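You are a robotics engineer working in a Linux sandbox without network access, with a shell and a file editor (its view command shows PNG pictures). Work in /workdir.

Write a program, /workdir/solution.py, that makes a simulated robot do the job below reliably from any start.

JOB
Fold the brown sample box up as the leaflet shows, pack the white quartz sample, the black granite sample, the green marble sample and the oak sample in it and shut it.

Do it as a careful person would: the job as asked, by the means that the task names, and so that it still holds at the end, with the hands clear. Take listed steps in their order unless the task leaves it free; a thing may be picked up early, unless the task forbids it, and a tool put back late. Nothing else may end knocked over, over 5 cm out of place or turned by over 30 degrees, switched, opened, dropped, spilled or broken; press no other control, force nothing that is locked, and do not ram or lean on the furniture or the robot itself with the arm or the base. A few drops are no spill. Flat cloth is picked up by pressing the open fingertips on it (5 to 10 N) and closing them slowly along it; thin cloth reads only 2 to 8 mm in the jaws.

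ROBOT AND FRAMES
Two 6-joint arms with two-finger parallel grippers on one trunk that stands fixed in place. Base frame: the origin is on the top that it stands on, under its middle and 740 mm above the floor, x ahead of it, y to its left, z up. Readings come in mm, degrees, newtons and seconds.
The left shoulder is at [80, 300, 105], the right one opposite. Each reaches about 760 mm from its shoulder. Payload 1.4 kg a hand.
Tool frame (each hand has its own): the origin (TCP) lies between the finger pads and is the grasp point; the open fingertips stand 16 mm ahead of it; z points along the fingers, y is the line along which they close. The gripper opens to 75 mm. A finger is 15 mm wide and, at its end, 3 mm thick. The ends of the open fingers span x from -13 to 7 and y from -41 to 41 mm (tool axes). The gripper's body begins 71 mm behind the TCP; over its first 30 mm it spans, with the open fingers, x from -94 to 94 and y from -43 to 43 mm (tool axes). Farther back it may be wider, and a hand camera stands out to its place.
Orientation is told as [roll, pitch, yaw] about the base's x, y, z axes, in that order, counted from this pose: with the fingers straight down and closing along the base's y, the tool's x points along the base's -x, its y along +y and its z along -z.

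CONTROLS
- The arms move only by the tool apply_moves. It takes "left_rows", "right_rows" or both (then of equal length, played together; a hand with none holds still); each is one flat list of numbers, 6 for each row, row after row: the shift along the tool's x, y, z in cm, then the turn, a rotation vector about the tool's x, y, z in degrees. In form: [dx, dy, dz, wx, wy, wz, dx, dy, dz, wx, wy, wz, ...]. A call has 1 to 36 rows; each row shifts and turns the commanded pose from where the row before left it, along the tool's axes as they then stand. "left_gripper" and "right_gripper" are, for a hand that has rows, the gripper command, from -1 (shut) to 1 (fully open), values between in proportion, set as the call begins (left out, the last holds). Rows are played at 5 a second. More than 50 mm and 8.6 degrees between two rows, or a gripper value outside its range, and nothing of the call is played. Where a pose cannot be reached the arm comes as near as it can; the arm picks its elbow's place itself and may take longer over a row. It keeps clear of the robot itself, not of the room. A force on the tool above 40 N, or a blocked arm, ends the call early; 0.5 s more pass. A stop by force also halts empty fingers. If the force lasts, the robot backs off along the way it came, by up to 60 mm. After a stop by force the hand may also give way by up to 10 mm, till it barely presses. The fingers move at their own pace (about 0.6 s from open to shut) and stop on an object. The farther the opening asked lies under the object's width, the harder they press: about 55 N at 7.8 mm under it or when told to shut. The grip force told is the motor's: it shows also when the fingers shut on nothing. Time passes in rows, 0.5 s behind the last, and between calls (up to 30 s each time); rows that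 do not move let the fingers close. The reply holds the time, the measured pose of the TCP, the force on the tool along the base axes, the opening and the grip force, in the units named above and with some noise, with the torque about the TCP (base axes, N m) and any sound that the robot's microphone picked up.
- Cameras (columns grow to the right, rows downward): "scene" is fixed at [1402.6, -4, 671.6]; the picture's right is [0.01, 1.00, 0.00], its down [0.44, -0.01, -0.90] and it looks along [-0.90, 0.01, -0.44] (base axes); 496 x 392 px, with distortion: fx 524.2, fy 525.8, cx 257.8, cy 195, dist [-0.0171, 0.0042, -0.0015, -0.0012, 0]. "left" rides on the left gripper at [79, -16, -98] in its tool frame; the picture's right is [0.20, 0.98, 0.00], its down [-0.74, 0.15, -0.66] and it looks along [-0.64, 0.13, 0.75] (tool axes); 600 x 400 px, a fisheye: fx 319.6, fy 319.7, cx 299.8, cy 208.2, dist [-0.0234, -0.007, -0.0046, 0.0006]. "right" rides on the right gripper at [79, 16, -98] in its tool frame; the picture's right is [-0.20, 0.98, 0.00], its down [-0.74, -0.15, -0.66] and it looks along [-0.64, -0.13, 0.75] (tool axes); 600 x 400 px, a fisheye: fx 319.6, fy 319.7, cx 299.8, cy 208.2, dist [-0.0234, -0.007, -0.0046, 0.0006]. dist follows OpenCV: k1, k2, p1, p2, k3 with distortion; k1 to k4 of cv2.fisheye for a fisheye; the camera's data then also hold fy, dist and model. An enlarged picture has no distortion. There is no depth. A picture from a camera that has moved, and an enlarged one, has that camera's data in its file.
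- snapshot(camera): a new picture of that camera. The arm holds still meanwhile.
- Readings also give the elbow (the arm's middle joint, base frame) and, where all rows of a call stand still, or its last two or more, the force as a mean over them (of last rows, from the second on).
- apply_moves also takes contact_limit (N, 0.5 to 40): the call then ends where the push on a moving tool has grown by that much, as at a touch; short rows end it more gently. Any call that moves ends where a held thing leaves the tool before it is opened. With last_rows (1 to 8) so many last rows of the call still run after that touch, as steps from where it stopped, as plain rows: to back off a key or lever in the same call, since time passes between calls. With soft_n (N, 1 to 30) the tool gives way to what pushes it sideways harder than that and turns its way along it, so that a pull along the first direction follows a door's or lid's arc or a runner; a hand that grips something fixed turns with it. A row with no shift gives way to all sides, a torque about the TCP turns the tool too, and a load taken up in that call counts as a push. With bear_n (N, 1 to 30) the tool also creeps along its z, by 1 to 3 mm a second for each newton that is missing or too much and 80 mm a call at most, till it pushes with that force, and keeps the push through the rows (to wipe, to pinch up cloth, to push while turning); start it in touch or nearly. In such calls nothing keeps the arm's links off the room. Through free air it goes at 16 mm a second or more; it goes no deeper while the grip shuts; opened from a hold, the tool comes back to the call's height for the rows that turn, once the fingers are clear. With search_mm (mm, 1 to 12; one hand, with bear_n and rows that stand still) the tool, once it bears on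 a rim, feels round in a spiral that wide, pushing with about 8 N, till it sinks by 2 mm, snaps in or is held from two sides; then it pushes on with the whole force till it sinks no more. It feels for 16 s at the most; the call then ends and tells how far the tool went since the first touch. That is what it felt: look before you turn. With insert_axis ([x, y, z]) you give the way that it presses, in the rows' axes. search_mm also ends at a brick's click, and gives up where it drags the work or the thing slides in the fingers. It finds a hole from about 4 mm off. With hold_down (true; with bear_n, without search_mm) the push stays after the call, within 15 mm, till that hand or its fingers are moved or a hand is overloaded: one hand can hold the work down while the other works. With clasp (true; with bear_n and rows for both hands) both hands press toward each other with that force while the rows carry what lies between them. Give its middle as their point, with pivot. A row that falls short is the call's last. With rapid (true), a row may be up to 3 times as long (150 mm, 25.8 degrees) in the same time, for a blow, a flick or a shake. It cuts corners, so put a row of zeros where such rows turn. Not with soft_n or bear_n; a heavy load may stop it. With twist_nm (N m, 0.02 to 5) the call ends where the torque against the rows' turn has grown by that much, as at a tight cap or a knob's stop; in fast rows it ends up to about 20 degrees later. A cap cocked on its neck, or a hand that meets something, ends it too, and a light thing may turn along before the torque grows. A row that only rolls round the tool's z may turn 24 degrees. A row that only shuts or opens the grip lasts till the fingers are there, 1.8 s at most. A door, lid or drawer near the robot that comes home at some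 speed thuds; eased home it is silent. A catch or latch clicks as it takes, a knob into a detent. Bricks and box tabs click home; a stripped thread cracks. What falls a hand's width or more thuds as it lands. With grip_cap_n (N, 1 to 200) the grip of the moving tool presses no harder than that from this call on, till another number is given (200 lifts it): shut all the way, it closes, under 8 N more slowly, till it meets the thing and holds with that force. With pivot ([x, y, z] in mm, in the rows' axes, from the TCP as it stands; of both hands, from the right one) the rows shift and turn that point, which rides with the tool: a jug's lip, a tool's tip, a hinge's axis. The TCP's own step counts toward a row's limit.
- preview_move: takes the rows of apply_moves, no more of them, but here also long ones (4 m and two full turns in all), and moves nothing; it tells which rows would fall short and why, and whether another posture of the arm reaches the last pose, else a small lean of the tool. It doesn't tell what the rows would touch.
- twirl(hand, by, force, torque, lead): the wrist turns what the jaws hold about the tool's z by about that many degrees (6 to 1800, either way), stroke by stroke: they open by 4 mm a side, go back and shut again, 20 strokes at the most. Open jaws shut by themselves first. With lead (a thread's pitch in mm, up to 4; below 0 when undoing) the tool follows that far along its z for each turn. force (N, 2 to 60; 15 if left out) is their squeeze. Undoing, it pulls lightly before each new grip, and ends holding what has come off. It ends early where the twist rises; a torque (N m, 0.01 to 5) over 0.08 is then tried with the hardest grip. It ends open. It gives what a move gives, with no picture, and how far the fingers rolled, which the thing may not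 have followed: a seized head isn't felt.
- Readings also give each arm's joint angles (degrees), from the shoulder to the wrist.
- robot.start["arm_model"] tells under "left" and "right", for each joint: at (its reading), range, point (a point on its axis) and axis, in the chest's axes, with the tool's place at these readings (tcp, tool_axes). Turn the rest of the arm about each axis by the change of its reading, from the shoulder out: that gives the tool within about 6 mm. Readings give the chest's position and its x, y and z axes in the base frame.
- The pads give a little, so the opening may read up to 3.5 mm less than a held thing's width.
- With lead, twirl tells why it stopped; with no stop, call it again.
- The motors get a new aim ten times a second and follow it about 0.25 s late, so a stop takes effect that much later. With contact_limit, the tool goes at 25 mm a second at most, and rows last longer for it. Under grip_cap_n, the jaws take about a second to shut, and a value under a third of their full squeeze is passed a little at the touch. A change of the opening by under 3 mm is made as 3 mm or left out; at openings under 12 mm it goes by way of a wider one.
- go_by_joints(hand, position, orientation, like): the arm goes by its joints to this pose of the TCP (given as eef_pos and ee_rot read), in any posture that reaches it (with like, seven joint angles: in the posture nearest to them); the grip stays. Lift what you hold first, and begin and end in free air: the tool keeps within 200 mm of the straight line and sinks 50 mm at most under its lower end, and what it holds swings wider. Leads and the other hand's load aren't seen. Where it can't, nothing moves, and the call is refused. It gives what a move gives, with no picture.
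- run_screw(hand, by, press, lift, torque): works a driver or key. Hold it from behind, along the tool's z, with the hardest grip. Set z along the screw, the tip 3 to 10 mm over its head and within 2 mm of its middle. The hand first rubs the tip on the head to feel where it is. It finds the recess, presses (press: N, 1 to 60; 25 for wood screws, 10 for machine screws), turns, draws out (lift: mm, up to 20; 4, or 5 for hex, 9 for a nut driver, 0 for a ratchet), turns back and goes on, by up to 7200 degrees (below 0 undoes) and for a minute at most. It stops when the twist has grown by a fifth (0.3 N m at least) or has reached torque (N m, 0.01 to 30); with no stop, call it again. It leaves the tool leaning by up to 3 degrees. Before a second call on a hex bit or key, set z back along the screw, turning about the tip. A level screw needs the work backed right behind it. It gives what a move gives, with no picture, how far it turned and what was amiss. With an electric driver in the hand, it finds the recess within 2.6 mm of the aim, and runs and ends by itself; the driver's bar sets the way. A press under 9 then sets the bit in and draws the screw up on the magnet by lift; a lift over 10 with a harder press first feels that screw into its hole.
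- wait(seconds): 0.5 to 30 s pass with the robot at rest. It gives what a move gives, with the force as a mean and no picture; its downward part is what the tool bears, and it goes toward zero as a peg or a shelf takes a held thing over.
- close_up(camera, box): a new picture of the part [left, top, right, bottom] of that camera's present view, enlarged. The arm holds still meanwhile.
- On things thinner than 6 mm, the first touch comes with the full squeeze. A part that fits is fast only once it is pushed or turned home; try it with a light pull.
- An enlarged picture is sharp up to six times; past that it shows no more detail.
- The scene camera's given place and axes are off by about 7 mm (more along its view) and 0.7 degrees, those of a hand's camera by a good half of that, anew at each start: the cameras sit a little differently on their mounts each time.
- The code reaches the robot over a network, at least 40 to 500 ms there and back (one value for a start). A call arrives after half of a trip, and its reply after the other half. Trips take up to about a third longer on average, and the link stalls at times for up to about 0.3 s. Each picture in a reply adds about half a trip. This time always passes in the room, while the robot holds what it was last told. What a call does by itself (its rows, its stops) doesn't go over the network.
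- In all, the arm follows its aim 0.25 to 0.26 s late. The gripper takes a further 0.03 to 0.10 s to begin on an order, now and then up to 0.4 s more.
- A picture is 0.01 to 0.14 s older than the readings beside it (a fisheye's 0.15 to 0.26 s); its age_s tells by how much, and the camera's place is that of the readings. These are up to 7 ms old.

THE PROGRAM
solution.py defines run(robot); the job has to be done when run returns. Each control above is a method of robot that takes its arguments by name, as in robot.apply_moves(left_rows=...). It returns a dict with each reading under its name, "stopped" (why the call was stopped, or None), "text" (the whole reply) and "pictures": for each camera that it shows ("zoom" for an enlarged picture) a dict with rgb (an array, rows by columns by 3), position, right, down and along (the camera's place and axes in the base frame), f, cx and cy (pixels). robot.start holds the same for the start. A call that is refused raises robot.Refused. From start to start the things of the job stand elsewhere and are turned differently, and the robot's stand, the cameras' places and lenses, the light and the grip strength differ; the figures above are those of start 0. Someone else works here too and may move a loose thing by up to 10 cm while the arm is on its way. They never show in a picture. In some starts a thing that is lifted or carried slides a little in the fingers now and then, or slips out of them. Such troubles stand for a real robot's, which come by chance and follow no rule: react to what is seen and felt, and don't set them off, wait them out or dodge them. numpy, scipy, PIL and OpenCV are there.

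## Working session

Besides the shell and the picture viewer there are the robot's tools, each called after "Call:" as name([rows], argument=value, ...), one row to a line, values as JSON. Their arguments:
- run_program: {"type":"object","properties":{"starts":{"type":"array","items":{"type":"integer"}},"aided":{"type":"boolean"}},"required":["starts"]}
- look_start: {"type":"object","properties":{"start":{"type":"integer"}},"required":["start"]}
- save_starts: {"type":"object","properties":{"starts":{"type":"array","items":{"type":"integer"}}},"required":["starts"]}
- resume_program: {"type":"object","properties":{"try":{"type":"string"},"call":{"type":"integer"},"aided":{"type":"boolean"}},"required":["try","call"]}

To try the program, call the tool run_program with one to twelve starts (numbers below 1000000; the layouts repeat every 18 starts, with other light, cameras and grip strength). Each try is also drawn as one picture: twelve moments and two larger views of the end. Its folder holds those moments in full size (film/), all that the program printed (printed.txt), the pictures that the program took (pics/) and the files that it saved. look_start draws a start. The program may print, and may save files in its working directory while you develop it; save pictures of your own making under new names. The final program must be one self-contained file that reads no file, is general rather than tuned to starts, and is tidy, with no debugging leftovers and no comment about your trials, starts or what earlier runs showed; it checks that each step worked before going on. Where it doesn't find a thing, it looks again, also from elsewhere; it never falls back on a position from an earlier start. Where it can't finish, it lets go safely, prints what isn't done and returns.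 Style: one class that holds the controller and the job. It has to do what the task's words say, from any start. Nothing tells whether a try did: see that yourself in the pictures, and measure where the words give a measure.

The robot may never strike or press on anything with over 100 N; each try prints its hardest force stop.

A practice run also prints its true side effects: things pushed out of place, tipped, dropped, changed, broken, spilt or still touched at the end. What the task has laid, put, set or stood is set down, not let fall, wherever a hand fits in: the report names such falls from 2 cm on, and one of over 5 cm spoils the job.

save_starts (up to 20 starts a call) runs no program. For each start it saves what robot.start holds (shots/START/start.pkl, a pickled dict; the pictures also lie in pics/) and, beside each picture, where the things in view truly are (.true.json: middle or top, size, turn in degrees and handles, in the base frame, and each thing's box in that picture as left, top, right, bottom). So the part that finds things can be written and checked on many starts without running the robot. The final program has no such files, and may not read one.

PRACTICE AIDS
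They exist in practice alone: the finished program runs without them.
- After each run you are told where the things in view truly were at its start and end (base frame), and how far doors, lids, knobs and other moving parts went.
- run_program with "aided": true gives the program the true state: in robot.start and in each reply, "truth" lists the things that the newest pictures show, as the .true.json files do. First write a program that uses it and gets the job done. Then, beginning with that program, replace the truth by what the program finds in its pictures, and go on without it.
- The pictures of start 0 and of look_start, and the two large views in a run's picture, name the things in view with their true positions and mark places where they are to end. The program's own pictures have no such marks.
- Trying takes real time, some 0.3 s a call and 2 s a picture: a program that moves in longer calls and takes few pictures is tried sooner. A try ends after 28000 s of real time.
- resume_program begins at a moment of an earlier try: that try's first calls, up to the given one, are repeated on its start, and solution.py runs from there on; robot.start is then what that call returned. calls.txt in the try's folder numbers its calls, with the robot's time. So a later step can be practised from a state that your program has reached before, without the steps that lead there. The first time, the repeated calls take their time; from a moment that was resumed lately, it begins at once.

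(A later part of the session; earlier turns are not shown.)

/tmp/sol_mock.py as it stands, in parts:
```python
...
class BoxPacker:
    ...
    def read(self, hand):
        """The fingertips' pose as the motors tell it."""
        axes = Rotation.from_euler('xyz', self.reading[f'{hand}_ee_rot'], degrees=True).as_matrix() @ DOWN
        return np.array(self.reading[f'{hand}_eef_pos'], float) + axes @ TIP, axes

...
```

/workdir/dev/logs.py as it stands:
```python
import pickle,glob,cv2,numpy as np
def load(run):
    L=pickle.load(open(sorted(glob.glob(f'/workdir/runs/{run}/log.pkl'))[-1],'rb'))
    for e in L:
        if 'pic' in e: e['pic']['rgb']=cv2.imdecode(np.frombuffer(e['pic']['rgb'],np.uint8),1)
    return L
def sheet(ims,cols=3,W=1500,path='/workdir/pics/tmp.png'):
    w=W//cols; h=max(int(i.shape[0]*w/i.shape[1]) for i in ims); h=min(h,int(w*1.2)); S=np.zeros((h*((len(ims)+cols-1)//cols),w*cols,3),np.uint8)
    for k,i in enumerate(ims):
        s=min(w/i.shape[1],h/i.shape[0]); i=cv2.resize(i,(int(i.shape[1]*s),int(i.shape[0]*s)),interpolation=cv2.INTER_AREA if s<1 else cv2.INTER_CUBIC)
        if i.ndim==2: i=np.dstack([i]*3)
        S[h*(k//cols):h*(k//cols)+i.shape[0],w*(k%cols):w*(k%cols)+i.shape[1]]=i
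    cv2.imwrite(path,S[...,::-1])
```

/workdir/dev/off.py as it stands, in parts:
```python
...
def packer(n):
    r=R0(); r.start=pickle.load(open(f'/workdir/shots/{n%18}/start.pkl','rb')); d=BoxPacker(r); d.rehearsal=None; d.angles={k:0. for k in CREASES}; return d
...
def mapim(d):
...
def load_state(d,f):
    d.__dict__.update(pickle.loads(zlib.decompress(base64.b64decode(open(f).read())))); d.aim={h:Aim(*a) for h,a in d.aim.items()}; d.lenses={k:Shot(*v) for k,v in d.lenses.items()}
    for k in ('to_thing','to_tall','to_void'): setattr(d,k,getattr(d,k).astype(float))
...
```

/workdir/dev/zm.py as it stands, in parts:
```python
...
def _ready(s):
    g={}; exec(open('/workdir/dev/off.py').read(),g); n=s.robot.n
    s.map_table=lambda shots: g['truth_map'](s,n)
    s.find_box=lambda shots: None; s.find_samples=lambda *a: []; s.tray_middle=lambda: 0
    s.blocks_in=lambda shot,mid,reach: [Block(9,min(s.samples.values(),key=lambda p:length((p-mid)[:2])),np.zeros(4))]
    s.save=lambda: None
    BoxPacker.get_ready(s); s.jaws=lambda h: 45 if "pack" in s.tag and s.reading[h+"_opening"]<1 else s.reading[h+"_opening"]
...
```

Call:
run_program(starts=[63,64,65,66,67,68,69,70,71], aided=true)

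```text
start 63: the program ran to its end; ended at 65 s after 29 calls; force stops 0; side effects: none; picture: runs/098_start63/film.png
truly, at the start (base frame, mm): brown sample box middle [307.0, -93.0, 2.0], turned 17.0 degrees; white quartz sample middle [560.0, 67.0, 14.0], turned -148.0 degrees; brown sample box inside top [307.0, -91.0, 3.0], turned 17.0 degrees; black granite sample middle [439.0, 97.0, 14.0], turned -148.0 degrees; green marble sample middle [495.0, 20.0, 14.0], turned -140.0 degrees; oak sample middle [503.0, 144.0, 14.0], turned -147.0 degrees; brown sample box inner wall middle [353.0, -241.0, 2.0], turned to 0.0 degrees (shut 90.0, open 0.0); brown sample box wall top middle [345.0, -216.0, 2.0], turned to -0.0 degrees (shut 90.0, open 0.0); brown sample box front wall middle [337.0, -189.0, 2.0], turned to -0.0 degrees (shut 90.0, open 0.0); brown sample box right front ear middle [434.0, -161.0, 2.0], turned to -0.0 degrees (shut 90.0, open 0.0); brown sample box left front ear middle [242.0, -221.0, 2.0], turned to -0.0 degrees (shut 90.0, open 0.0); brown sample box right lid wing middle [335.0, 124.0, 2.0], turned to 0.0 degrees (shut 90.0, open 0.0); brown sample box lid flap middle [223.0, 181.0, 2.0], turned to 0.0 degrees (shut 90.0, open 0.0); brown sample box right side middle [404.0, -63.0, 2.0], turned to -0.0 degrees (shut 90.0, open 0.0); red t-shirt middle [184.0, 425.0, 34.0], its own corners (two of the hem, then the upper outer ends) [[221.0, 431.0, 1.0], [173.0, 397.0, 1.0], [140.0, 336.0, 1.0], [189.0, 491.0, 1.0]], the middle of its top edge [157.0, 403.0, 60.0], 17% lying open; blue sample tray middle [499.0, 82.0, 6.0], turned -144.0 degrees
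truly, at the end (base frame, mm): brown sample box middle [307.0, -93.0, 2.0], turned 17.0 degrees; white quartz sample middle [560.0, 67.0, 14.0], turned -148.0 degrees; brown sample box inside top [307.0, -91.0, 3.0], turned 17.0 degrees; black granite sample middle [439.0, 97.0, 14.0], turned -148.0 degrees; green marble sample middle [495.0, 20.0, 14.0], turned -140.0 degrees; oak sample middle [503.0, 144.0, 14.0], turned -147.0 degrees; brown sample box right lid wing middle [335.0, 124.0, 2.0], turned to 0.0 degrees (shut 90.0, open 0.0); brown sample box right back ear middle [374.0, 32.0, 2.0], turned to 0.0 degrees (shut 90.0, open 0.0); blue sample tray middle [499.0, 82.0, 6.0], turned -144.0 degrees; brown sample box lid middle [250.0, 94.0, 2.0], turned to 0.0 degrees (shut 90.0, open 0.0); brown sample box back wall middle [278.0, 3.0, 2.0], turned to -0.0 degrees (shut 90.0, open 0.0); brown sample box right side middle [404.0, -63.0, 2.0], turned to -0.0 degrees (shut 90.0, open 0.0); brown sample box lid flap middle [223.0, 181.0, 2.0], turned to 0.0 degrees (shut 90.0, open 0.0); brown sample box left front ear middle [242.0, -221.0, 2.0], turned to -0.0 degrees (shut 90.0, open 0.0); brown sample box inner wall middle [353.0, -241.0, 2.0], turned to 0.0 degrees (shut 90.0, open 0.0); brown sample box wall top middle [345.0, -216.0, 2.0], turned to -0.0 degrees (shut 90.0, open 0.0)
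truly, parts that move: brown sample box inner wall turns from 90 (shut) to 0 (open) degrees: 0 at the start, 0 to 0 on the way, 0 at the end; brown sample box wall top turns from 90 (shut) to 0 (open) degrees: -0 at the start, -0 to -0 on the way, -0 at the end; brown sample box front wall turns from 90 (shut) to 0 (open) degrees: -0 at the start, -0 to -0 on the way, -0 at the end; brown sample box right front ear turns from 90 (shut) to 0 (open) degrees: -0 at the start, -0 to -0 on the way, -0 at the end; brown sample box left front ear turns from 90 (shut) to 0 (open) degrees: -0 at the start, -0 to -0 on the way, -0 at the end; brown sample box right lid wing turns from 90 (shut) to 0 (open) degrees: 0 at the start, 0 to 0 on the way, 0 at the end; brown sample box lid flap turns from 90 (shut) to 0 (open) degrees: 0 at the start, 0 to 0 on the way, 0 at the end; brown sample box right side turns from 90 (shut) to 0 (open) degrees: -0 at the start, -0 to -0 on the way, -0 at the end
END {} start

start 64: the program ran to its end; ended at 77 s after 29 calls; force stops 0; side effects: none; picture: runs/098_start64/film.png
truly, at the start (base frame, mm): brown sample box middle [245.0, -124.0, 2.0], turned 178.0 degrees; white quartz sample middle [502.0, 89.0, 14.0], turned 172.0 degrees; brown sample box inside top [245.0, -126.0, 3.0], turned 178.0 degrees; black granite sample middle [429.0, 191.0, 14.0], turned 172.0 degrees; green marble sample middle [422.0, 95.0, 14.0], turned 180.0 degrees; oak sample middle [509.0, 185.0, 14.0], turned 173.0 degrees; brown sample box left lid wing middle [327.0, -327.0, 2.0], turned to 0.0 degrees (shut 90.0, open 0.0); brown sample box left back ear middle [341.0, -228.0, 2.0], turned to 0.0 degrees (shut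 90.0, open 0.0); brown sample box lid middle [237.0, -320.0, 2.0], turned to 0.0 degrees (shut 90.0, open 0.0); blue sample tray middle [465.0, 140.0, 6.0], turned 176.0 degrees; brown sample box back wall middle [241.0, -225.0, 2.0], turned to -0.0 degrees (shut 90.0, open 0.0); brown sample box left side middle [345.0, -128.0, 2.0], turned to -0.0 degrees (shut 90.0, open 0.0); brown sample box lid flap middle [233.0, -411.0, 2.0], turned to 0.0 degrees (shut 90.0, open 0.0); red t-shirt middle [184.0, 425.0, 34.0], its own corners (two of the hem, then the upper outer ends) [[221.0, 431.0, 1.0], [173.0, 397.0, 1.0], [140.0, 336.0, 1.0], [189.0, 491.0, 1.0]], the middle of its top edge [157.0, 403.0, 60.0], 17% lying open; brown sample box right lid wing middle [146.0, -320.0, 2.0], turned to 0.0 degrees (shut 90.0, open 0.0); brown sample box right back ear middle [140.0, -220.0, 2.0], turned to 0.0 degrees (shut 90.0, open 0.0)
truly, at the end (base frame, mm): brown sample box middle [245.0, -124.0, 2.0], turned 178.0 degrees; white quartz sample middle [502.0, 89.0, 14.0], turned 172.0 degrees; brown sample box inside top [245.0, -126.0, 3.0], turned 178.0 degrees; black granite sample middle [429.0, 191.0, 14.0], turned 172.0 degrees; green marble sample middle [422.0, 95.0, 14.0], turned 180.0 degrees; oak sample middle [509.0, 185.0, 14.0], turned 173.0 degrees; red t-shirt middle [184.0, 425.0, 34.0], its own corners (two of the hem, then the upper outer ends) [[221.0, 431.0, 1.0], [173.0, 397.0, 1.0], [140.0, 336.0, 1.0], [189.0, 491.0, 1.0]], the middle of its top edge [157.0, 403.0, 60.0], 17% lying open; brown sample box left front ear middle [349.0, -26.0, 2.0], turned to -0.0 degrees (shut 90.0, open 0.0); brown sample box inner wall middle [251.0, 31.0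, 2.0], turned to 0.0 degrees (shut 90.0, open 0.0); blue sample tray middle [465.0, 140.0, 6.0], turned 176.0 degrees; brown sample box wall top middle [250.0, 4.0, 2.0], turned to -0.0 degrees (shut 90.0, open 0.0); brown sample box front wall middle [249.0, -24.0, 2.0], turned to -0.0 degrees (shut 90.0, open 0.0); brown sample box left side middle [345.0, -128.0, 2.0], turned to -0.0 degrees (shut 90.0, open 0.0); brown sample box right front ear middle [148.0, -18.0, 2.0], turned to -0.0 degrees (shut 90.0, open 0.0); brown sample box right side middle [144.0, -120.0, 2.0], turned to -0.0 degrees (shut 90.0, open 0.0); brown sample box left back ear middle [341.0, -228.0, 2.0], turned to 0.0 degrees (shut 90.0, open 0.0)
truly, parts that move: brown sample box left lid wing turns from 90 (shut) to 0 (open) degrees: 0 at the start, 0 to 0 on the way, 0 at the end; brown sample box left back ear turns from 90 (shut) to 0 (open) degrees: 0 at the start, 0 to 0 on the way, 0 at the end; brown sample box lid turns from 90 (shut) to 0 (open) degrees: 0 at the start, 0 to 0 on the way, 0 at the end; brown sample box back wall turns from 90 (shut) to 0 (open) degrees: -0 at the start, -0 to -0 on the way, -0 at the end; brown sample box left side turns from 90 (shut) to 0 (open) degrees: -0 at the start, -0 to -0 on the way, -0 at the end; brown sample box lid flap turns from 90 (shut) to 0 (open) degrees: 0 at the start, 0 to 0 on the way, 0 at the end; brown sample box right lid wing turns from 90 (shut) to 0 (open) degrees: 0 at the start, 0 to 0 on the way, 0 at the end; brown sample box right back ear turns from 90 (shut) to 0 (open) degrees: 0 at the start, 0 to 0 on the way, 0 at the end
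END {} start

start 65: the program ran to its end; ended at 81 s after 29 calls; force stops 0; side effects: none; picture: runs/098_start65/film.png
truly, at the start (base frame, mm): brown sample box middle [172.0, -108.0, 2.0], turned 32.0 degrees; white quartz sample middle [316.0, 215.0, 14.0], turned 17.0 degrees; brown sample box inside top [171.0, -106.0, 3.0], turned 32.0 degrees; black granite sample middle [425.0, 155.0, 14.0], turned 17.0 degrees; green marble sample middle [390.0, 244.0, 14.0], turned 25.0 degrees; oak sample middle [350.0, 126.0, 14.0], turned 18.0 degrees; blue sample tray middle [370.0, 185.0, 6.0], turned 21.0 degrees; brown sample box inner wall middle [255.0, -239.0, 2.0], turned to 0.0 degrees (shut 90.0, open 0.0); brown sample box wall top middle [241.0, -216.0, 2.0], turned to -0.0 degrees (shut 90.0, open 0.0); brown sample box right front ear middle [312.0, -140.0, 2.0], turned to -0.0 degrees (shut 90.0, open 0.0); brown sample box front wall middle [226.0, -193.0, 2.0], turned to -0.0 degrees (shut 90.0, open 0.0); brown sample box left front ear middle [142.0, -248.0, 2.0], turned to -0.0 degrees (shut 90.0, open 0.0); brown sample box right side middle [257.0, -54.0, 2.0], turned to -0.0 degrees (shut 90.0, open 0.0); brown sample box right lid wing middle [141.0, 109.0, 2.0], turned to 0.0 degrees (shut 90.0, open 0.0); brown sample box right back ear middle [203.0, 31.0, 2.0], turned to 0.0 degrees (shut 90.0, open 0.0); red t-shirt middle [149.0, 531.0, 34.0], its own corners (two of the hem, then the upper outer ends) [[186.0, 537.0, 1.0], [137.0, 503.0, 1.0], [105.0, 442.0, 1.0], [154.0, 598.0, 1.0]], the middle of its top edge [121.0, 509.0, 60.0], 17% lying open
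truly, at the end (base frame, mm): brown sample box middle [172.0, -108.0, 2.0], turned 32.0 degrees; white quartz sample middle [316.0, 215.0, 14.0], turned 17.0 degrees; brown sample box inside top [171.0, -106.0, 3.0], turned 32.0 degrees; black granite sample middle [425.0, 155.0, 14.0], turned 17.0 degrees; green marble sample middle [390.0, 244.0, 14.0], turned 25.0 degrees; oak sample middle [350.0, 126.0, 14.0], turned 18.0 degrees; blue sample tray middle [370.0, 185.0, 6.0], turned 21.0 degrees; brown sample box inner wall middle [255.0, -239.0, 2.0], turned to 0.0 degrees (shut 90.0, open 0.0); brown sample box right back ear middle [203.0, 31.0, 2.0], turned to 0.0 degrees (shut 90.0, open 0.0); brown sample box right lid wing middle [141.0, 109.0, 2.0], turned to 0.0 degrees (shut 90.0, open 0.0); brown sample box wall top middle [241.0, -216.0, 2.0], turned to -0.0 degrees (shut 90.0, open 0.0); brown sample box left front ear middle [142.0, -248.0, 2.0], turned to -0.0 degrees (shut 90.0, open 0.0); brown sample box front wall middle [226.0, -193.0, 2.0], turned to -0.0 degrees (shut 90.0, open 0.0); brown sample box right side middle [257.0, -54.0, 2.0], turned to -0.0 degrees (shut 90.0, open 0.0); brown sample box lid middle [67.0, 58.0, 2.0], turned to 0.0 degrees (shut 90.0, open 0.0); brown sample box back wall middle [118.0, -23.0, 2.0], turned to -0.0 degrees (shut 90.0, open 0.0)
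truly, parts that move: brown sample box inner wall turns from 90 (shut) to 0 (open) degrees: 0 at the start, 0 to 0 on the way, 0 at the end; brown sample box wall top turns from 90 (shut) to 0 (open) degrees: -0 at the start, -0 to -0 on the way, -0 at the end; brown sample box right front ear turns from 90 (shut) to 0 (open) degrees: -0 at the start, -0 to -0 on the way, -0 at the end; brown sample box front wall turns from 90 (shut) to 0 (open) degrees: -0 at the start, -0 to -0 on the way, -0 at the end; brown sample box left front ear turns from 90 (shut) to 0 (open) degrees: -0 at the start, -0 to -0 on the way, -0 at the end; brown sample box right side turns from 90 (shut) to 0 (open) degrees: -0 at the start, -0 to -0 on the way, -0 at the end; brown sample box right lid wing turns from 90 (shut) to 0 (open) degrees: 0 at the start, 0 to 0 on the way, 0 at the end; brown sample box right back ear turns from 90 (shut) to 0 (open) degrees: 0 at the start, 0 to 0 on the way, 0 at the end
END {} start

start 66: the program ran to its end; ended at 76 s after 29 calls; force stops 0; side effects: none; picture: runs/098_start66/film.png
truly, at the start (base frame, mm): brown sample box middle [172.0, -105.0, 2.0], turned 48.0 degrees; white quartz sample middle [232.0, 129.0, 14.0], turned 118.0 degrees; brown sample box inside top [171.0, -104.0, 3.0], turned 48.0 degrees; black granite sample middle [270.0, 248.0, 14.0], turned 118.0 degrees; green marble sample middle [189.0, 196.0, 14.0], turned 126.0 degrees; oak sample middle [313.0, 180.0, 14.0], turned 119.0 degrees; brown sample box inner wall middle [287.0, -210.0, 2.0], turned to -0.0 degrees (shut 90.0, open 0.0); brown sample box wall top middle [267.0, -192.0, 2.0], turned to -0.0 degrees (shut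 90.0, open 0.0); blue sample tray middle [251.0, 188.0, 6.0], turned 122.0 degrees; brown sample box front wall middle [246.0, -173.0, 2.0], turned to -0.0 degrees (shut 90.0, open 0.0); brown sample box right front ear middle [315.0, -100.0, 2.0], turned to -0.0 degrees (shut 90.0, open 0.0); brown sample box left front ear middle [180.0, -249.0, 2.0], turned to -0.0 degrees (shut 90.0, open 0.0); brown sample box right side middle [239.0, -31.0, 2.0], turned to -0.0 degrees (shut 90.0, open 0.0); brown sample box left side middle [104.0, -180.0, 2.0], turned to -0.0 degrees (shut 90.0, open 0.0); brown sample box right back ear middle [165.0, 36.0, 2.0], turned to 0.0 degrees (shut 90.0, open 0.0); brown sample box right lid wing middle [85.0, 95.0, 2.0], turned to 0.0 degrees (shut 90.0, open 0.0)
truly, at the end (base frame, mm): brown sample box middle [172.0, -105.0, 2.0], turned 48.0 degrees; white quartz sample middle [232.0, 129.0, 14.0], turned 118.0 degrees; brown sample box inside top [171.0, -104.0, 3.0], turned 48.0 degrees; black granite sample middle [270.0, 248.0, 14.0], turned 118.0 degrees; green marble sample middle [189.0, 196.0, 14.0], turned 126.0 degrees; oak sample middle [313.0, 180.0, 14.0], turned 119.0 degrees; brown sample box right back ear middle [165.0, 36.0, 2.0], turned to 0.0 degrees (shut 90.0, open 0.0); brown sample box right lid wing middle [85.0, 95.0, 2.0], turned to 0.0 degrees (shut 90.0, open 0.0); blue sample tray middle [251.0, 188.0, 6.0], turned 122.0 degrees; brown sample box right side middle [239.0, -31.0, 2.0], turned to -0.0 degrees (shut 90.0, open 0.0); brown sample box lid middle [26.0, 26.0, 2.0], turned to 0.0 degrees (shut 90.0, open 0.0); brown sample box back wall middle [97.0, -38.0, 2.0], turned to -0.0 degrees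 (shut 90.0, open 0.0); brown sample box lid flap middle [-41.0, 88.0, 2.0], turned to 0.0 degrees (shut 90.0, open 0.0); brown sample box left lid wing middle [-36.0, -38.0, 2.0], turned to 0.0 degrees (shut 90.0, open 0.0); brown sample box right front ear middle [315.0, -100.0, 2.0], turned to -0.0 degrees (shut 90.0, open 0.0); brown sample box left back ear middle [30.0, -112.0, 2.0], turned to 0.0 degrees (shut 90.0, open 0.0)
truly, parts that move: brown sample box inner wall turns from 90 (shut) to 0 (open) degrees: -0 at the start, -0 to -0 on the way, -0 at the end; brown sample box wall top turns from 90 (shut) to 0 (open) degrees: -0 at the start, -0 to -0 on the way, -0 at the end; brown sample box front wall turns from 90 (shut) to 0 (open) degrees: -0 at the start, -0 to -0 on the way, -0 at the end; brown sample box right front ear turns from 90 (shut) to 0 (open) degrees: -0 at the start, -0 to -0 on the way, -0 at the end; brown sample box left front ear turns from 90 (shut) to 0 (open) degrees: -0 at the start, -0 to -0 on the way, -0 at the end; brown sample box right side turns from 90 (shut) to 0 (open) degrees: -0 at the start, -0 to -0 on the way, -0 at the end; brown sample box left side turns from 90 (shut) to 0 (open) degrees: -0 at the start, -0 to -0 on the way, -0 at the end; brown sample box right back ear turns from 90 (shut) to 0 (open) degrees: 0 at the start, 0 to 0 on the way, 0 at the end
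END {} start

start 67: the program ran to its end; ended at 82 s after 29 calls; force stops 0; side effects: none; picture: runs/098_start67/film.png
truly, at the start (base frame, mm): brown sample box middle [174.0, -13.0, 2.0], turned -3.0 degrees; white quartz sample middle [231.0, -370.0, 14.0], turned 7.0 degrees; brown sample box inside top [174.0, -12.0, 3.0], turned -3.0 degrees; black granite sample middle [327.0, -448.0, 14.0], turned 7.0 degrees; green marble sample middle [309.0, -354.0, 14.0], turned 15.0 degrees; oak sample middle [249.0, -464.0, 14.0], turned 8.0 degrees; box leaflet middle [427.0, 208.0, 133.0], turned -96.0 degrees; brown sample box right lid wing middle [274.0, 182.0, 2.0], turned to 0.0 degrees (shut 90.0, open 0.0); brown sample box lid flap middle [187.0, 274.0, 2.0], turned to 0.0 degrees (shut 90.0, open 0.0); brown sample box lid middle [183.0, 183.0, 2.0], turned to 0.0 degrees (shut 90.0, open 0.0); brown sample box right back ear middle [279.0, 82.0, 2.0], turned to 0.0 degrees (shut 90.0, open 0.0); blue sample tray middle [279.0, -409.0, 6.0], turned 11.0 degrees; brown sample box left lid wing middle [93.0, 190.0, 2.0], turned to 0.0 degrees (shut 90.0, open 0.0); brown sample box back wall middle [179.0, 87.0, 2.0], turned to -0.0 degrees (shut 90.0, open 0.0); brown sample box left back ear middle [78.0, 91.0, 2.0], turned to 0.0 degrees (shut 90.0, open 0.0); brown sample box right side middle [275.0, -18.0, 2.0], turned to -0.0 degrees (shut 90.0, open 0.0)
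truly, at the end (base frame, mm): brown sample box middle [174.0, -13.0, 2.0], turned -3.0 degrees; white quartz sample middle [231.0, -370.0, 14.0], turned 7.0 degrees; brown sample box inside top [174.0, -12.0, 3.0], turned -3.0 degrees; black granite sample middle [327.0, -448.0, 14.0], turned 7.0 degrees; green marble sample middle [309.0, -354.0, 14.0], turned 15.0 degrees; oak sample middle [249.0, -464.0, 14.0], turned 8.0 degrees; blue sample tray middle [279.0, -409.0, 6.0], turned 11.0 degrees; brown sample box lid flap middle [187.0, 274.0, 2.0], turned to 0.0 degrees (shut 90.0, open 0.0); box leaflet middle [427.0, 208.0, 133.0], turned -96.0 degrees; brown sample box inner wall middle [167.0, -168.0, 2.0], turned to 0.0 degrees (shut 90.0, open 0.0); brown sample box wall top middle [168.0, -141.0, 2.0], turned to -0.0 degrees (shut 90.0, open 0.0); brown sample box right front ear middle [270.0, -120.0, 2.0], turned to -0.0 degrees (shut 90.0, open 0.0); brown sample box right lid wing middle [274.0, 182.0, 2.0], turned to 0.0 degrees (shut 90.0, open 0.0); brown sample box front wall middle [170.0, -114.0, 2.0], turned to -0.0 degrees (shut 90.0, open 0.0); brown sample box lid middle [183.0, 183.0, 2.0], turned to 0.0 degrees (shut 90.0, open 0.0); brown sample box left lid wing middle [93.0, 190.0, 2.0], turned to 0.0 degrees (shut 90.0, open 0.0)
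truly, parts that move: brown sample box right lid wing turns from 90 (shut) to 0 (open) degrees: 0 at the start, 0 to 0 on the way, 0 at the end; brown sample box lid flap turns from 90 (shut) to 0 (open) degrees: 0 at the start, 0 to 0 on the way, 0 at the end; brown sample box lid turns from 90 (shut) to 0 (open) degrees: 0 at the start, 0 to 0 on the way, 0 at the end; brown sample box right back ear turns from 90 (shut) to 0 (open) degrees: 0 at the start, 0 to 0 on the way, 0 at the end; brown sample box left lid wing turns from 90 (shut) to 0 (open) degrees: 0 at the start, 0 to 0 on the way, 0 at the end; brown sample box back wall turns from 90 (shut) to 0 (open) degrees: -0 at the start, -0 to -0 on the way, -0 at the end; brown sample box left back ear turns from 90 (shut) to 0 (open) degrees: 0 at the start, 0 to 0 on the way, 0 at the end; brown sample box right side turns from 90 (shut) to 0 (open) degrees: -0 at the start, -0 to -0 on the way, -0 at the end
END {} start

start 68: the program ran to its end; ended at 71 s after 29 calls; force stops 0; side effects: none; picture: runs/098_start68/film.png
truly, at the start (base frame, mm): brown sample box middle [303.0, -185.0, 2.0], turned 10.0 degrees; white quartz sample middle [422.0, 214.0, 14.0], turned -1.0 degrees; brown sample box inside top [302.0, -183.0, 3.0], turned 10.0 degrees; black granite sample middle [507.0, 122.0, 14.0], turned -1.0 degrees; green marble sample middle [502.0, 218.0, 14.0], turned 7.0 degrees; oak sample middle [427.0, 118.0, 14.0], turned 0.0 degrees; brown sample box right front ear middle [419.0, -268.0, 2.0], turned to -0.0 degrees (shut 90.0, open 0.0); brown sample box wall top middle [325.0, -311.0, 2.0], turned to -0.0 degrees (shut 90.0, open 0.0); brown sample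 box front wall middle [320.0, -284.0, 2.0], turned to -0.0 degrees (shut 90.0, open 0.0); brown sample box inner wall middle [329.0, -338.0, 2.0], turned to -0.0 degrees (shut 90.0, open 0.0); blue sample tray middle [465.0, 168.0, 6.0], turned 3.0 degrees; brown sample box right side middle [402.0, -167.0, 2.0], turned to -0.0 degrees (shut 90.0, open 0.0); brown sample box left front ear middle [221.0, -303.0, 2.0], turned to -0.0 degrees (shut 90.0, open 0.0); brown sample box left side middle [203.0, -202.0, 2.0], turned to -0.0 degrees (shut 90.0, open 0.0); brown sample box right back ear middle [384.0, -69.0, 2.0], turned to 0.0 degrees (shut 90.0, open 0.0); brown sample box lid flap middle [253.0, 98.0, 2.0], turned to 0.0 degrees (shut 90.0, open 0.0)
truly, at the end (base frame, mm): brown sample box middle [303.0, -185.0, 2.0], turned 10.0 degrees; white quartz sample middle [422.0, 214.0, 14.0], turned -1.0 degrees; brown sample box inside top [302.0, -183.0, 3.0], turned 10.0 degrees; black granite sample middle [507.0, 122.0, 14.0], turned -1.0 degrees; green marble sample middle [502.0, 218.0, 14.0], turned 7.0 degrees; oak sample middle [427.0, 118.0, 14.0], turned 0.0 degrees; blue sample tray middle [465.0, 168.0, 6.0], turned 3.0 degrees; brown sample box inner wall middle [329.0, -338.0, 2.0], turned to -0.0 degrees (shut 90.0, open 0.0); brown sample box left front ear middle [221.0, -303.0, 2.0], turned to -0.0 degrees (shut 90.0, open 0.0); brown sample box wall top middle [325.0, -311.0, 2.0], turned to -0.0 degrees (shut 90.0, open 0.0); brown sample box front wall middle [320.0, -284.0, 2.0], turned to -0.0 degrees (shut 90.0, open 0.0); brown sample box left side middle [203.0, -202.0, 2.0], turned to -0.0 degrees (shut 90.0, open 0.0); brown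 sample box right lid wing middle [357.0, 27.0, 2.0], turned to 0.0 degrees (shut 90.0, open 0.0); brown sample box right front ear middle [419.0, -268.0, 2.0], turned to -0.0 degrees (shut 90.0, open 0.0); brown sample box lid flap middle [253.0, 98.0, 2.0], turned to 0.0 degrees (shut 90.0, open 0.0); brown sample box right side middle [402.0, -167.0, 2.0], turned to -0.0 degrees (shut 90.0, open 0.0)
truly, parts that move: brown sample box right front ear turns from 90 (shut) to 0 (open) degrees: -0 at the start, -0 to -0 on the way, -0 at the end; brown sample box wall top turns from 90 (shut) to 0 (open) degrees: -0 at the start, -0 to -0 on the way, -0 at the end; brown sample box front wall turns from 90 (shut) to 0 (open) degrees: -0 at the start, -0 to -0 on the way, -0 at the end; brown sample box inner wall turns from 90 (shut) to 0 (open) degrees: -0 at the start, -0 to -0 on the way, -0 at the end; brown sample box right side turns from 90 (shut) to 0 (open) degrees: -0 at the start, -0 to -0 on the way, -0 at the end; brown sample box left front ear turns from 90 (shut) to 0 (open) degrees: -0 at the start, -0 to -0 on the way, -0 at the end; brown sample box left side turns from 90 (shut) to 0 (open) degrees: -0 at the start, -0 to -0 on the way, -0 at the end; brown sample box right back ear turns from 90 (shut) to 0 (open) degrees: 0 at the start, 0 to 0 on the way, 0 at the end
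END {} start

start 69: the program ran to its end; ended at 77 s after 29 calls; force stops 0; side effects: none; picture: runs/098_start69/film.png
truly, at the start (base frame, mm): brown sample box middle [192.0, -73.0, 2.0], turned 35.0 degrees; white quartz sample middle [429.0, 108.0, 14.0], turned -151.0 degrees; brown sample box inside top [191.0, -71.0, 3.0], turned 35.0 degrees; black granite sample middle [310.0, 146.0, 14.0], turned -151.0 degrees; green marble sample middle [361.0, 65.0, 14.0], turned -143.0 degrees; oak sample middle [377.0, 189.0, 14.0], turned -150.0 degrees; brown sample box inner wall middle [281.0, -200.0, 2.0], turned to 0.0 degrees (shut 90.0, open 0.0); blue sample tray middle [369.0, 127.0, 6.0], turned -147.0 degrees; brown sample box wall top middle [265.0, -178.0, 2.0], turned to -0.0 degrees (shut 90.0, open 0.0); brown sample box front wall middle [249.0, -155.0, 2.0], turned to -0.0 degrees (shut 90.0, open 0.0); brown sample box right front ear middle [333.0, -99.0, 2.0], turned to -0.0 degrees (shut 90.0, open 0.0); brown sample box left front ear middle [168.0, -214.0, 2.0], turned to -0.0 degrees (shut 90.0, open 0.0); brown sample box right lid wing middle [152.0, 143.0, 2.0], turned to 0.0 degrees (shut 90.0, open 0.0); brown sample box right back ear middle [217.0, 67.0, 2.0], turned to 0.0 degrees (shut 90.0, open 0.0); brown sample box right side middle [274.0, -15.0, 2.0], turned to -0.0 degrees (shut 90.0, open 0.0); red t-shirt middle [149.0, 531.0, 34.0], its own corners (two of the hem, then the upper outer ends) [[186.0, 537.0, 1.0], [137.0, 503.0, 1.0], [105.0, 442.0, 1.0], [154.0, 598.0, 1.0]], the middle of its top edge [121.0, 509.0, 60.0], 17% lying open
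truly, at the end (base frame, mm): brown sample box middle [192.0, -73.0, 2.0], turned 35.0 degrees; white quartz sample middle [429.0, 108.0, 14.0], turned -151.0 degrees; brown sample box inside top [191.0, -71.0, 3.0], turned 35.0 degrees; black granite sample middle [310.0, 146.0, 14.0], turned -151.0 degrees; green marble sample middle [361.0, 65.0, 14.0], turned -143.0 degrees; oak sample middle [377.0, 189.0, 14.0], turned -150.0 degrees; brown sample box right back ear middle [217.0, 67.0, 2.0], turned to 0.0 degrees (shut 90.0, open 0.0); blue sample tray middle [369.0, 127.0, 6.0], turned -147.0 degrees; brown sample box right lid wing middle [152.0, 143.0, 2.0], turned to 0.0 degrees (shut 90.0, open 0.0); brown sample box right side middle [274.0, -15.0, 2.0], turned to -0.0 degrees (shut 90.0, open 0.0); brown sample box back wall middle [134.0, 10.0, 2.0], turned to -0.0 degrees (shut 90.0, open 0.0); brown sample box lid middle [79.0, 88.0, 2.0], turned to 0.0 degrees (shut 90.0, open 0.0); brown sample box inner wall middle [281.0, -200.0, 2.0], turned to 0.0 degrees (shut 90.0, open 0.0); brown sample box left front ear middle [168.0, -214.0, 2.0], turned to -0.0 degrees (shut 90.0, open 0.0); brown sample box right front ear middle [333.0, -99.0, 2.0], turned to -0.0 degrees (shut 90.0, open 0.0); brown sample box wall top middle [265.0, -178.0, 2.0], turned to -0.0 degrees (shut 90.0, open 0.0)
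truly, parts that move: brown sample box inner wall turns from 90 (shut) to 0 (open) degrees: 0 at the start, 0 to 0 on the way, 0 at the end; brown sample box wall top turns from 90 (shut) to 0 (open) degrees: -0 at the start, -0 to -0 on the way, -0 at the end; brown sample box front wall turns from 90 (shut) to 0 (open) degrees: -0 at the start, -0 to -0 on the way, -0 at the end; brown sample box right front ear turns from 90 (shut) to 0 (open) degrees: -0 at the start, -0 to -0 on the way, -0 at the end; brown sample box left front ear turns from 90 (shut) to 0 (open) degrees: -0 at the start, -0 to -0 on the way, -0 at the end; brown sample box right lid wing turns from 90 (shut) to 0 (open) degrees: 0 at the start, 0 to 0 on the way, 0 at the end; brown sample box right back ear turns from 90 (shut) to 0 (open) degrees: 0 at the start, 0 to 0 on the way, 0 at the end; brown sample box right side turns from 90 (shut) to 0 (open) degrees: -0 at the start, -0 to -0 on the way, -0 at the end
END {} start

start 70: the program ran to its end; ended at 80 s after 29 calls; force stops 0; side effects: none; picture: runs/098_start70/film.png
truly, at the start (base frame, mm): brown sample box middle [193.0, -126.0, 2.0], turned 29.0 degrees; white quartz sample middle [369.0, 214.0, 14.0], turned -85.0 degrees; brown sample box inside top [192.0, -125.0, 3.0], turned 29.0 degrees; black granite sample middle [286.0, 120.0, 14.0], turned -85.0 degrees; green marble sample middle [381.0, 135.0, 14.0], turned -77.0 degrees; oak sample middle [274.0, 199.0, 14.0], turned -84.0 degrees; brown sample box inner wall middle [269.0, -261.0, 2.0], turned to -0.0 degrees (shut 90.0, open 0.0); blue sample tray middle [328.0, 167.0, 6.0], turned -81.0 degrees; brown sample box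 right front ear middle [331.0, -166.0, 2.0], turned to -0.0 degrees (shut 90.0, open 0.0); brown sample box wall top middle [256.0, -238.0, 2.0], turned to -0.0 degrees (shut 90.0, open 0.0); brown sample box front wall middle [243.0, -214.0, 2.0], turned to -0.0 degrees (shut 90.0, open 0.0); brown sample box right side middle [281.0, -77.0, 2.0], turned to -0.0 degrees (shut 90.0, open 0.0); brown sample box right lid wing middle [174.0, 92.0, 2.0], turned to 0.0 degrees (shut 90.0, open 0.0); brown sample box left side middle [105.0, -176.0, 2.0], turned to -0.0 degrees (shut 90.0, open 0.0); brown sample box right back ear middle [231.0, 11.0, 2.0], turned to 0.0 degrees (shut 90.0, open 0.0); brown sample box back wall middle [143.0, -38.0, 2.0], turned to -0.0 degrees (shut 90.0, open 0.0)
truly, at the end (base frame, mm): brown sample box middle [193.0, -126.0, 2.0], turned 29.0 degrees; white quartz sample middle [369.0, 214.0, 14.0], turned -85.0 degrees; brown sample box inside top [192.0, -125.0, 3.0], turned 29.0 degrees; black granite sample middle [286.0, 120.0, 14.0], turned -85.0 degrees; green marble sample middle [381.0, 135.0, 14.0], turned -77.0 degrees; oak sample middle [274.0, 199.0, 14.0], turned -84.0 degrees; brown sample box right lid wing middle [174.0, 92.0, 2.0], turned to 0.0 degrees (shut 90.0, open 0.0); brown sample box right back ear middle [231.0, 11.0, 2.0], turned to 0.0 degrees (shut 90.0, open 0.0); blue sample tray middle [328.0, 167.0, 6.0], turned -81.0 degrees; brown sample box lid middle [97.0, 45.0, 2.0], turned to 0.0 degrees (shut 90.0, open 0.0); brown sample box back wall middle [143.0, -38.0, 2.0], turned to -0.0 degrees (shut 90.0, open 0.0); brown sample box right side middle [281.0, -77.0, 2.0], turned to -0.0 degrees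 (shut 90.0, open 0.0); brown sample box lid flap middle [52.0, 124.0, 2.0], turned to 0.0 degrees (shut 90.0, open 0.0); red t-shirt middle [78.0, 531.0, 34.0], its own corners (two of the hem, then the upper outer ends) [[115.0, 537.0, 1.0], [67.0, 503.0, 1.0], [34.0, 442.0, 1.0], [83.0, 598.0, 1.0]], the middle of its top edge [51.0, 509.0, 60.0], 17% lying open; brown sample box left lid wing middle [16.0, 3.0, 2.0], turned to 0.0 degrees (shut 90.0, open 0.0); brown sample box left back ear middle [56.0, -88.0, 2.0], turned to 0.0 degrees (shut 90.0, open 0.0)
truly, parts that move: brown sample box inner wall turns from 90 (shut) to 0 (open) degrees: -0 at the start, -0 to -0 on the way, -0 at the end; brown sample box right front ear turns from 90 (shut) to 0 (open) degrees: -0 at the start, -0 to -0 on the way, -0 at the end; brown sample box wall top turns from 90 (shut) to 0 (open) degrees: -0 at the start, -0 to -0 on the way, -0 at the end; brown sample box front wall turns from 90 (shut) to 0 (open) degrees: -0 at the start, -0 to -0 on the way, -0 at the end; brown sample box right side turns from 90 (shut) to 0 (open) degrees: -0 at the start, -0 to -0 on the way, -0 at the end; brown sample box right lid wing turns from 90 (shut) to 0 (open) degrees: 0 at the start, 0 to 0 on the way, 0 at the end; brown sample box left side turns from 90 (shut) to 0 (open) degrees: -0 at the start, -0 to -0 on the way, -0 at the end; brown sample box right back ear turns from 90 (shut) to 0 (open) degrees: 0 at the start, 0 to 0 on the way, 0 at the end
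END {} start

start 71: the program ran to its end; ended at 79 s after 29 calls; force stops 0; side effects: none; picture: runs/098_start71/film.png
truly, at the start (base frame, mm): brown sample box middle [259.0, -203.0, 2.0], turned 173.0 degrees; white quartz sample middle [432.0, 87.0, 14.0], turned 105.0 degrees; brown sample box inside top [259.0, -205.0, 3.0], turned 173.0 degrees; black granite sample middle [497.0, 194.0, 14.0], turned 105.0 degrees; green marble sample middle [406.0, 163.0, 14.0], turned 113.0 degrees; oak sample middle [523.0, 118.0, 14.0], turned 106.0 degrees; brown sample box left back ear middle [347.0, -315.0, 2.0], turned to 0.0 degrees (shut 90.0, open 0.0); brown sample box left side middle [359.0, -215.0, 2.0], turned to -0.0 degrees (shut 90.0, open 0.0); brown sample box left lid wing middle [324.0, -412.0, 2.0], turned to 0.0 degrees (shut 90.0, open 0.0); brown sample box back wall middle [247.0, -303.0, 2.0], turned to -0.0 degrees (shut 90.0, open 0.0); blue sample tray middle [465.0, 140.0, 6.0], turned 109.0 degrees; brown sample box left front ear middle [371.0, -113.0, 2.0], turned to -0.0 degrees (shut 90.0, open 0.0); brown sample box lid middle [235.0, -398.0, 2.0], turned to 0.0 degrees (shut 90.0, open 0.0); red t-shirt middle [184.0, 425.0, 34.0], its own corners (two of the hem, then the upper outer ends) [[221.0, 431.0, 1.0], [173.0, 397.0, 1.0], [140.0, 336.0, 1.0], [189.0, 491.0, 1.0]], the middle of its top edge [157.0, 403.0, 60.0], 17% lying open; brown sample box front wall middle [271.0, -103.0, 2.0], turned to -0.0 degrees (shut 90.0, open 0.0); brown sample box right back ear middle [147.0, -290.0, 2.0], turned to 0.0 degrees (shut 90.0, open 0.0)
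truly, at the end (base frame, mm): brown sample box middle [259.0, -203.0, 2.0], turned 173.0 degrees; white quartz sample middle [432.0, 87.0, 14.0], turned 105.0 degrees; brown sample box inside top [259.0, -205.0, 3.0], turned 173.0 degrees; black granite sample middle [497.0, 194.0, 14.0], turned 105.0 degrees; green marble sample middle [406.0, 163.0, 14.0], turned 113.0 degrees; oak sample middle [523.0, 118.0, 14.0], turned 106.0 degrees; red t-shirt middle [184.0, 425.0, 34.0], its own corners (two of the hem, then the upper outer ends) [[221.0, 431.0, 1.0], [173.0, 397.0, 1.0], [140.0, 336.0, 1.0], [189.0, 491.0, 1.0]], the middle of its top edge [157.0, 403.0, 60.0], 17% lying open; blue sample tray middle [465.0, 140.0, 6.0], turned 109.0 degrees; brown sample box inner wall middle [278.0, -49.0, 2.0], turned to 0.0 degrees (shut 90.0, open 0.0); brown sample box wall top middle [274.0, -76.0, 2.0], turned to -0.0 degrees (shut 90.0, open 0.0); brown sample box left front ear middle [371.0, -113.0, 2.0], turned to -0.0 degrees (shut 90.0, open 0.0); brown sample box front wall middle [271.0, -103.0, 2.0], turned to -0.0 degrees (shut 90.0, open 0.0); brown sample box right front ear middle [172.0, -89.0, 2.0], turned to -0.0 degrees (shut 90.0, open 0.0); brown sample box left side middle [359.0, -215.0, 2.0], turned to -0.0 degrees (shut 90.0, open 0.0); brown sample box right side middle [159.0, -191.0, 2.0], turned to -0.0 degrees (shut 90.0, open 0.0); brown sample box left back ear middle [347.0, -315.0, 2.0], turned to 0.0 degrees (shut 90.0, open 0.0)
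truly, parts that move: brown sample box left back ear turns from 90 (shut) to 0 (open) degrees: 0 at the start, 0 to 0 on the way, 0 at the end; brown sample box left side turns from 90 (shut) to 0 (open) degrees: -0 at the start, -0 to -0 on the way, -0 at the end; brown sample box left lid wing turns from 90 (shut) to 0 (open) degrees: 0 at the start, 0 to 0 on the way, 0 at the end; brown sample box back wall turns from 90 (shut) to 0 (open) degrees: -0 at the start, -0 to -0 on the way, -0 at the end; brown sample box left front ear turns from 90 (shut) to 0 (open) degrees: -0 at the start, -0 to -0 on the way, -0 at the end; brown sample box lid turns from 90 (shut) to 0 (open) degrees: 0 at the start, 0 to 0 on the way, 0 at the end; brown sample box front wall turns from 90 (shut) to 0 (open) degrees: -0 at the start, -0 to -0 on the way, -0 at the end; brown sample box right back ear turns from 90 (shut) to 0 (open) degrees: 0 at the start, 0 to 0 on the way, 0 at the end
END {} start
```

```bash
cd /workdir; for d in runs/097* runs/098*; do echo "$(basename $d) $(grep -E 'found|white|Not' $d/log.txt | cut -d']' -f2- | sed -E 's/(white quartz|black granite|green marble|oak) [-0-9,]+//g' | tr '\n' ' ' | cut -c1-170)"; done
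cat >> dev/off.py <<'EOF'
def ready(n):
    """packer with the real maps of layout n"""
    d=packer(n); load_state(d,sorted(glob.glob(f'/workdir/runs/09[78]_start{54+n}/state_*.txt'))[-1]); d.TT=_truth(n); return d
EOF
cat > /tmp/t2.py <<'EOF'
exec(open('/workdir/dev/off.py').read())
ims=[]
for n in range(18):
    im=np.ascontiguousarray(mapim(ready(n))[100:420,60:580]); cv2.putText(im,str(n),(5,25),0,.9,(255,255,0),2); ims.append(cv2.resize(im,None,fx=.75,fy=.75,interpolation=cv2.INTER_AREA))
ims+=[0*ims[0]]*2
cv2.imwrite('/workdir/pics/tmp.png',np.vstack([np.hstack(ims[i:i+4]) for i in range(0,20,4)])[...,::-1])
EOF
OMP_NUM_THREADS=1 python3 /tmp/t2.py
```

```text
097_start54  found 176,-24,43 l0.42/249 l0.41/190 r0.45/224 r0.41/214 s0.60/313      
097_start55  found 289,-73,75 l0.21/176 l0.18/215 r0.22/159 r0.17/207 s0.27/342      
097_start56  found 241,-144,136 l0.36/265 l0.32/210 r0.29/218 r0.31/230 s0.39/284      
097_start57  found 254,-184,131 l0.46/261 l0.41/193 r0.40/218 r0.39/199 s0.53/248      
097_start58  found 276,-59,39 l0.21/230 l0.17/206 r0.28/225 r0.08/135 s0.36/227      
097_start59  found 245,42,-115 l0.20/165 l0.15/197 r0.22/193 r0.14/241 s0.22/186      
097_start60  found 232,-90,73 l0.21/198 l0.09/213 r0.20/191 r0.08/203 s0.24/341      
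097_start61  found 156,-199,139 l0.19/186 l0.14/254 r0.15/249 r0.15/249 s0.31/186      
097_start62  found 281,-237,28 l0.44/216 l0.45/219 r0.51/219 r0.41/141 s0.60/296      
098_start63  found at 307,-93,17 err 6,-6,-1 l0.26/244 l0.25/190 r0.41/248 r0.41/213 s0.53/270   e8,-14  e11,-10  e11,-9  e11,-11 
098_start64  found at 245,-124,178 err -4,-4,-1 l0.27/219 l0.26/218 r0.28/195 r0.27/221 s0.33/236   e10,-6  e1,-2  e-2,-4  e-1,-2 
098_start65  found at 172,-108,32 err 4,1,1 l0.31/208 l0.36/208 r0.30/222 r0.31/207 s0.47/242   e6,8  e3,4  e6,7  e2,5 
098_start66  found at 172,-105,48 err -4,-1,-1 l0.18/175 l0.18/183 r0.18/167 r0.16/200 s0.22/170   e2,-0  e0,-3  e3,1  e1,1 
098_start67  found at 174,-13,-3 err -3,0,0 l0.46/258 l0.39/227 r0.43/223 r0.41/257 s0.43/165   e-7,-7  e-3,-13  e-5,-7  e-5,-11 
098_start68  found at 303,-185,10 err 5,2,1 l0.18/218 l0.19/133 r0.15/238 r0.19/245 s0.19/298   e-2,20  e1,14  e-2,20  e-1,12 
098_start69  found at 192,-73,35 err 2,2,-0 l0.23/228 l0.24/204 r0.39/208 r0.34/191 s0.36/88   e4,7  e5,5  e6,4  e4,4 
098_start70  found at 193,-126,29 err -12,-3,0 l0.31/208 l0.38/208 r0.46/200 r0.41/216 s0.41/226   e-8,4  e-13,-2  e-8,9  e-9,5 
098_start71  found at 259,-203,173 err -1,-1,-0 l0.32/247 l0.28/208 r0.28/211 r0.32/213 s0.36/261   e5,5  e2,4  e3,3  e-0,2 
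```

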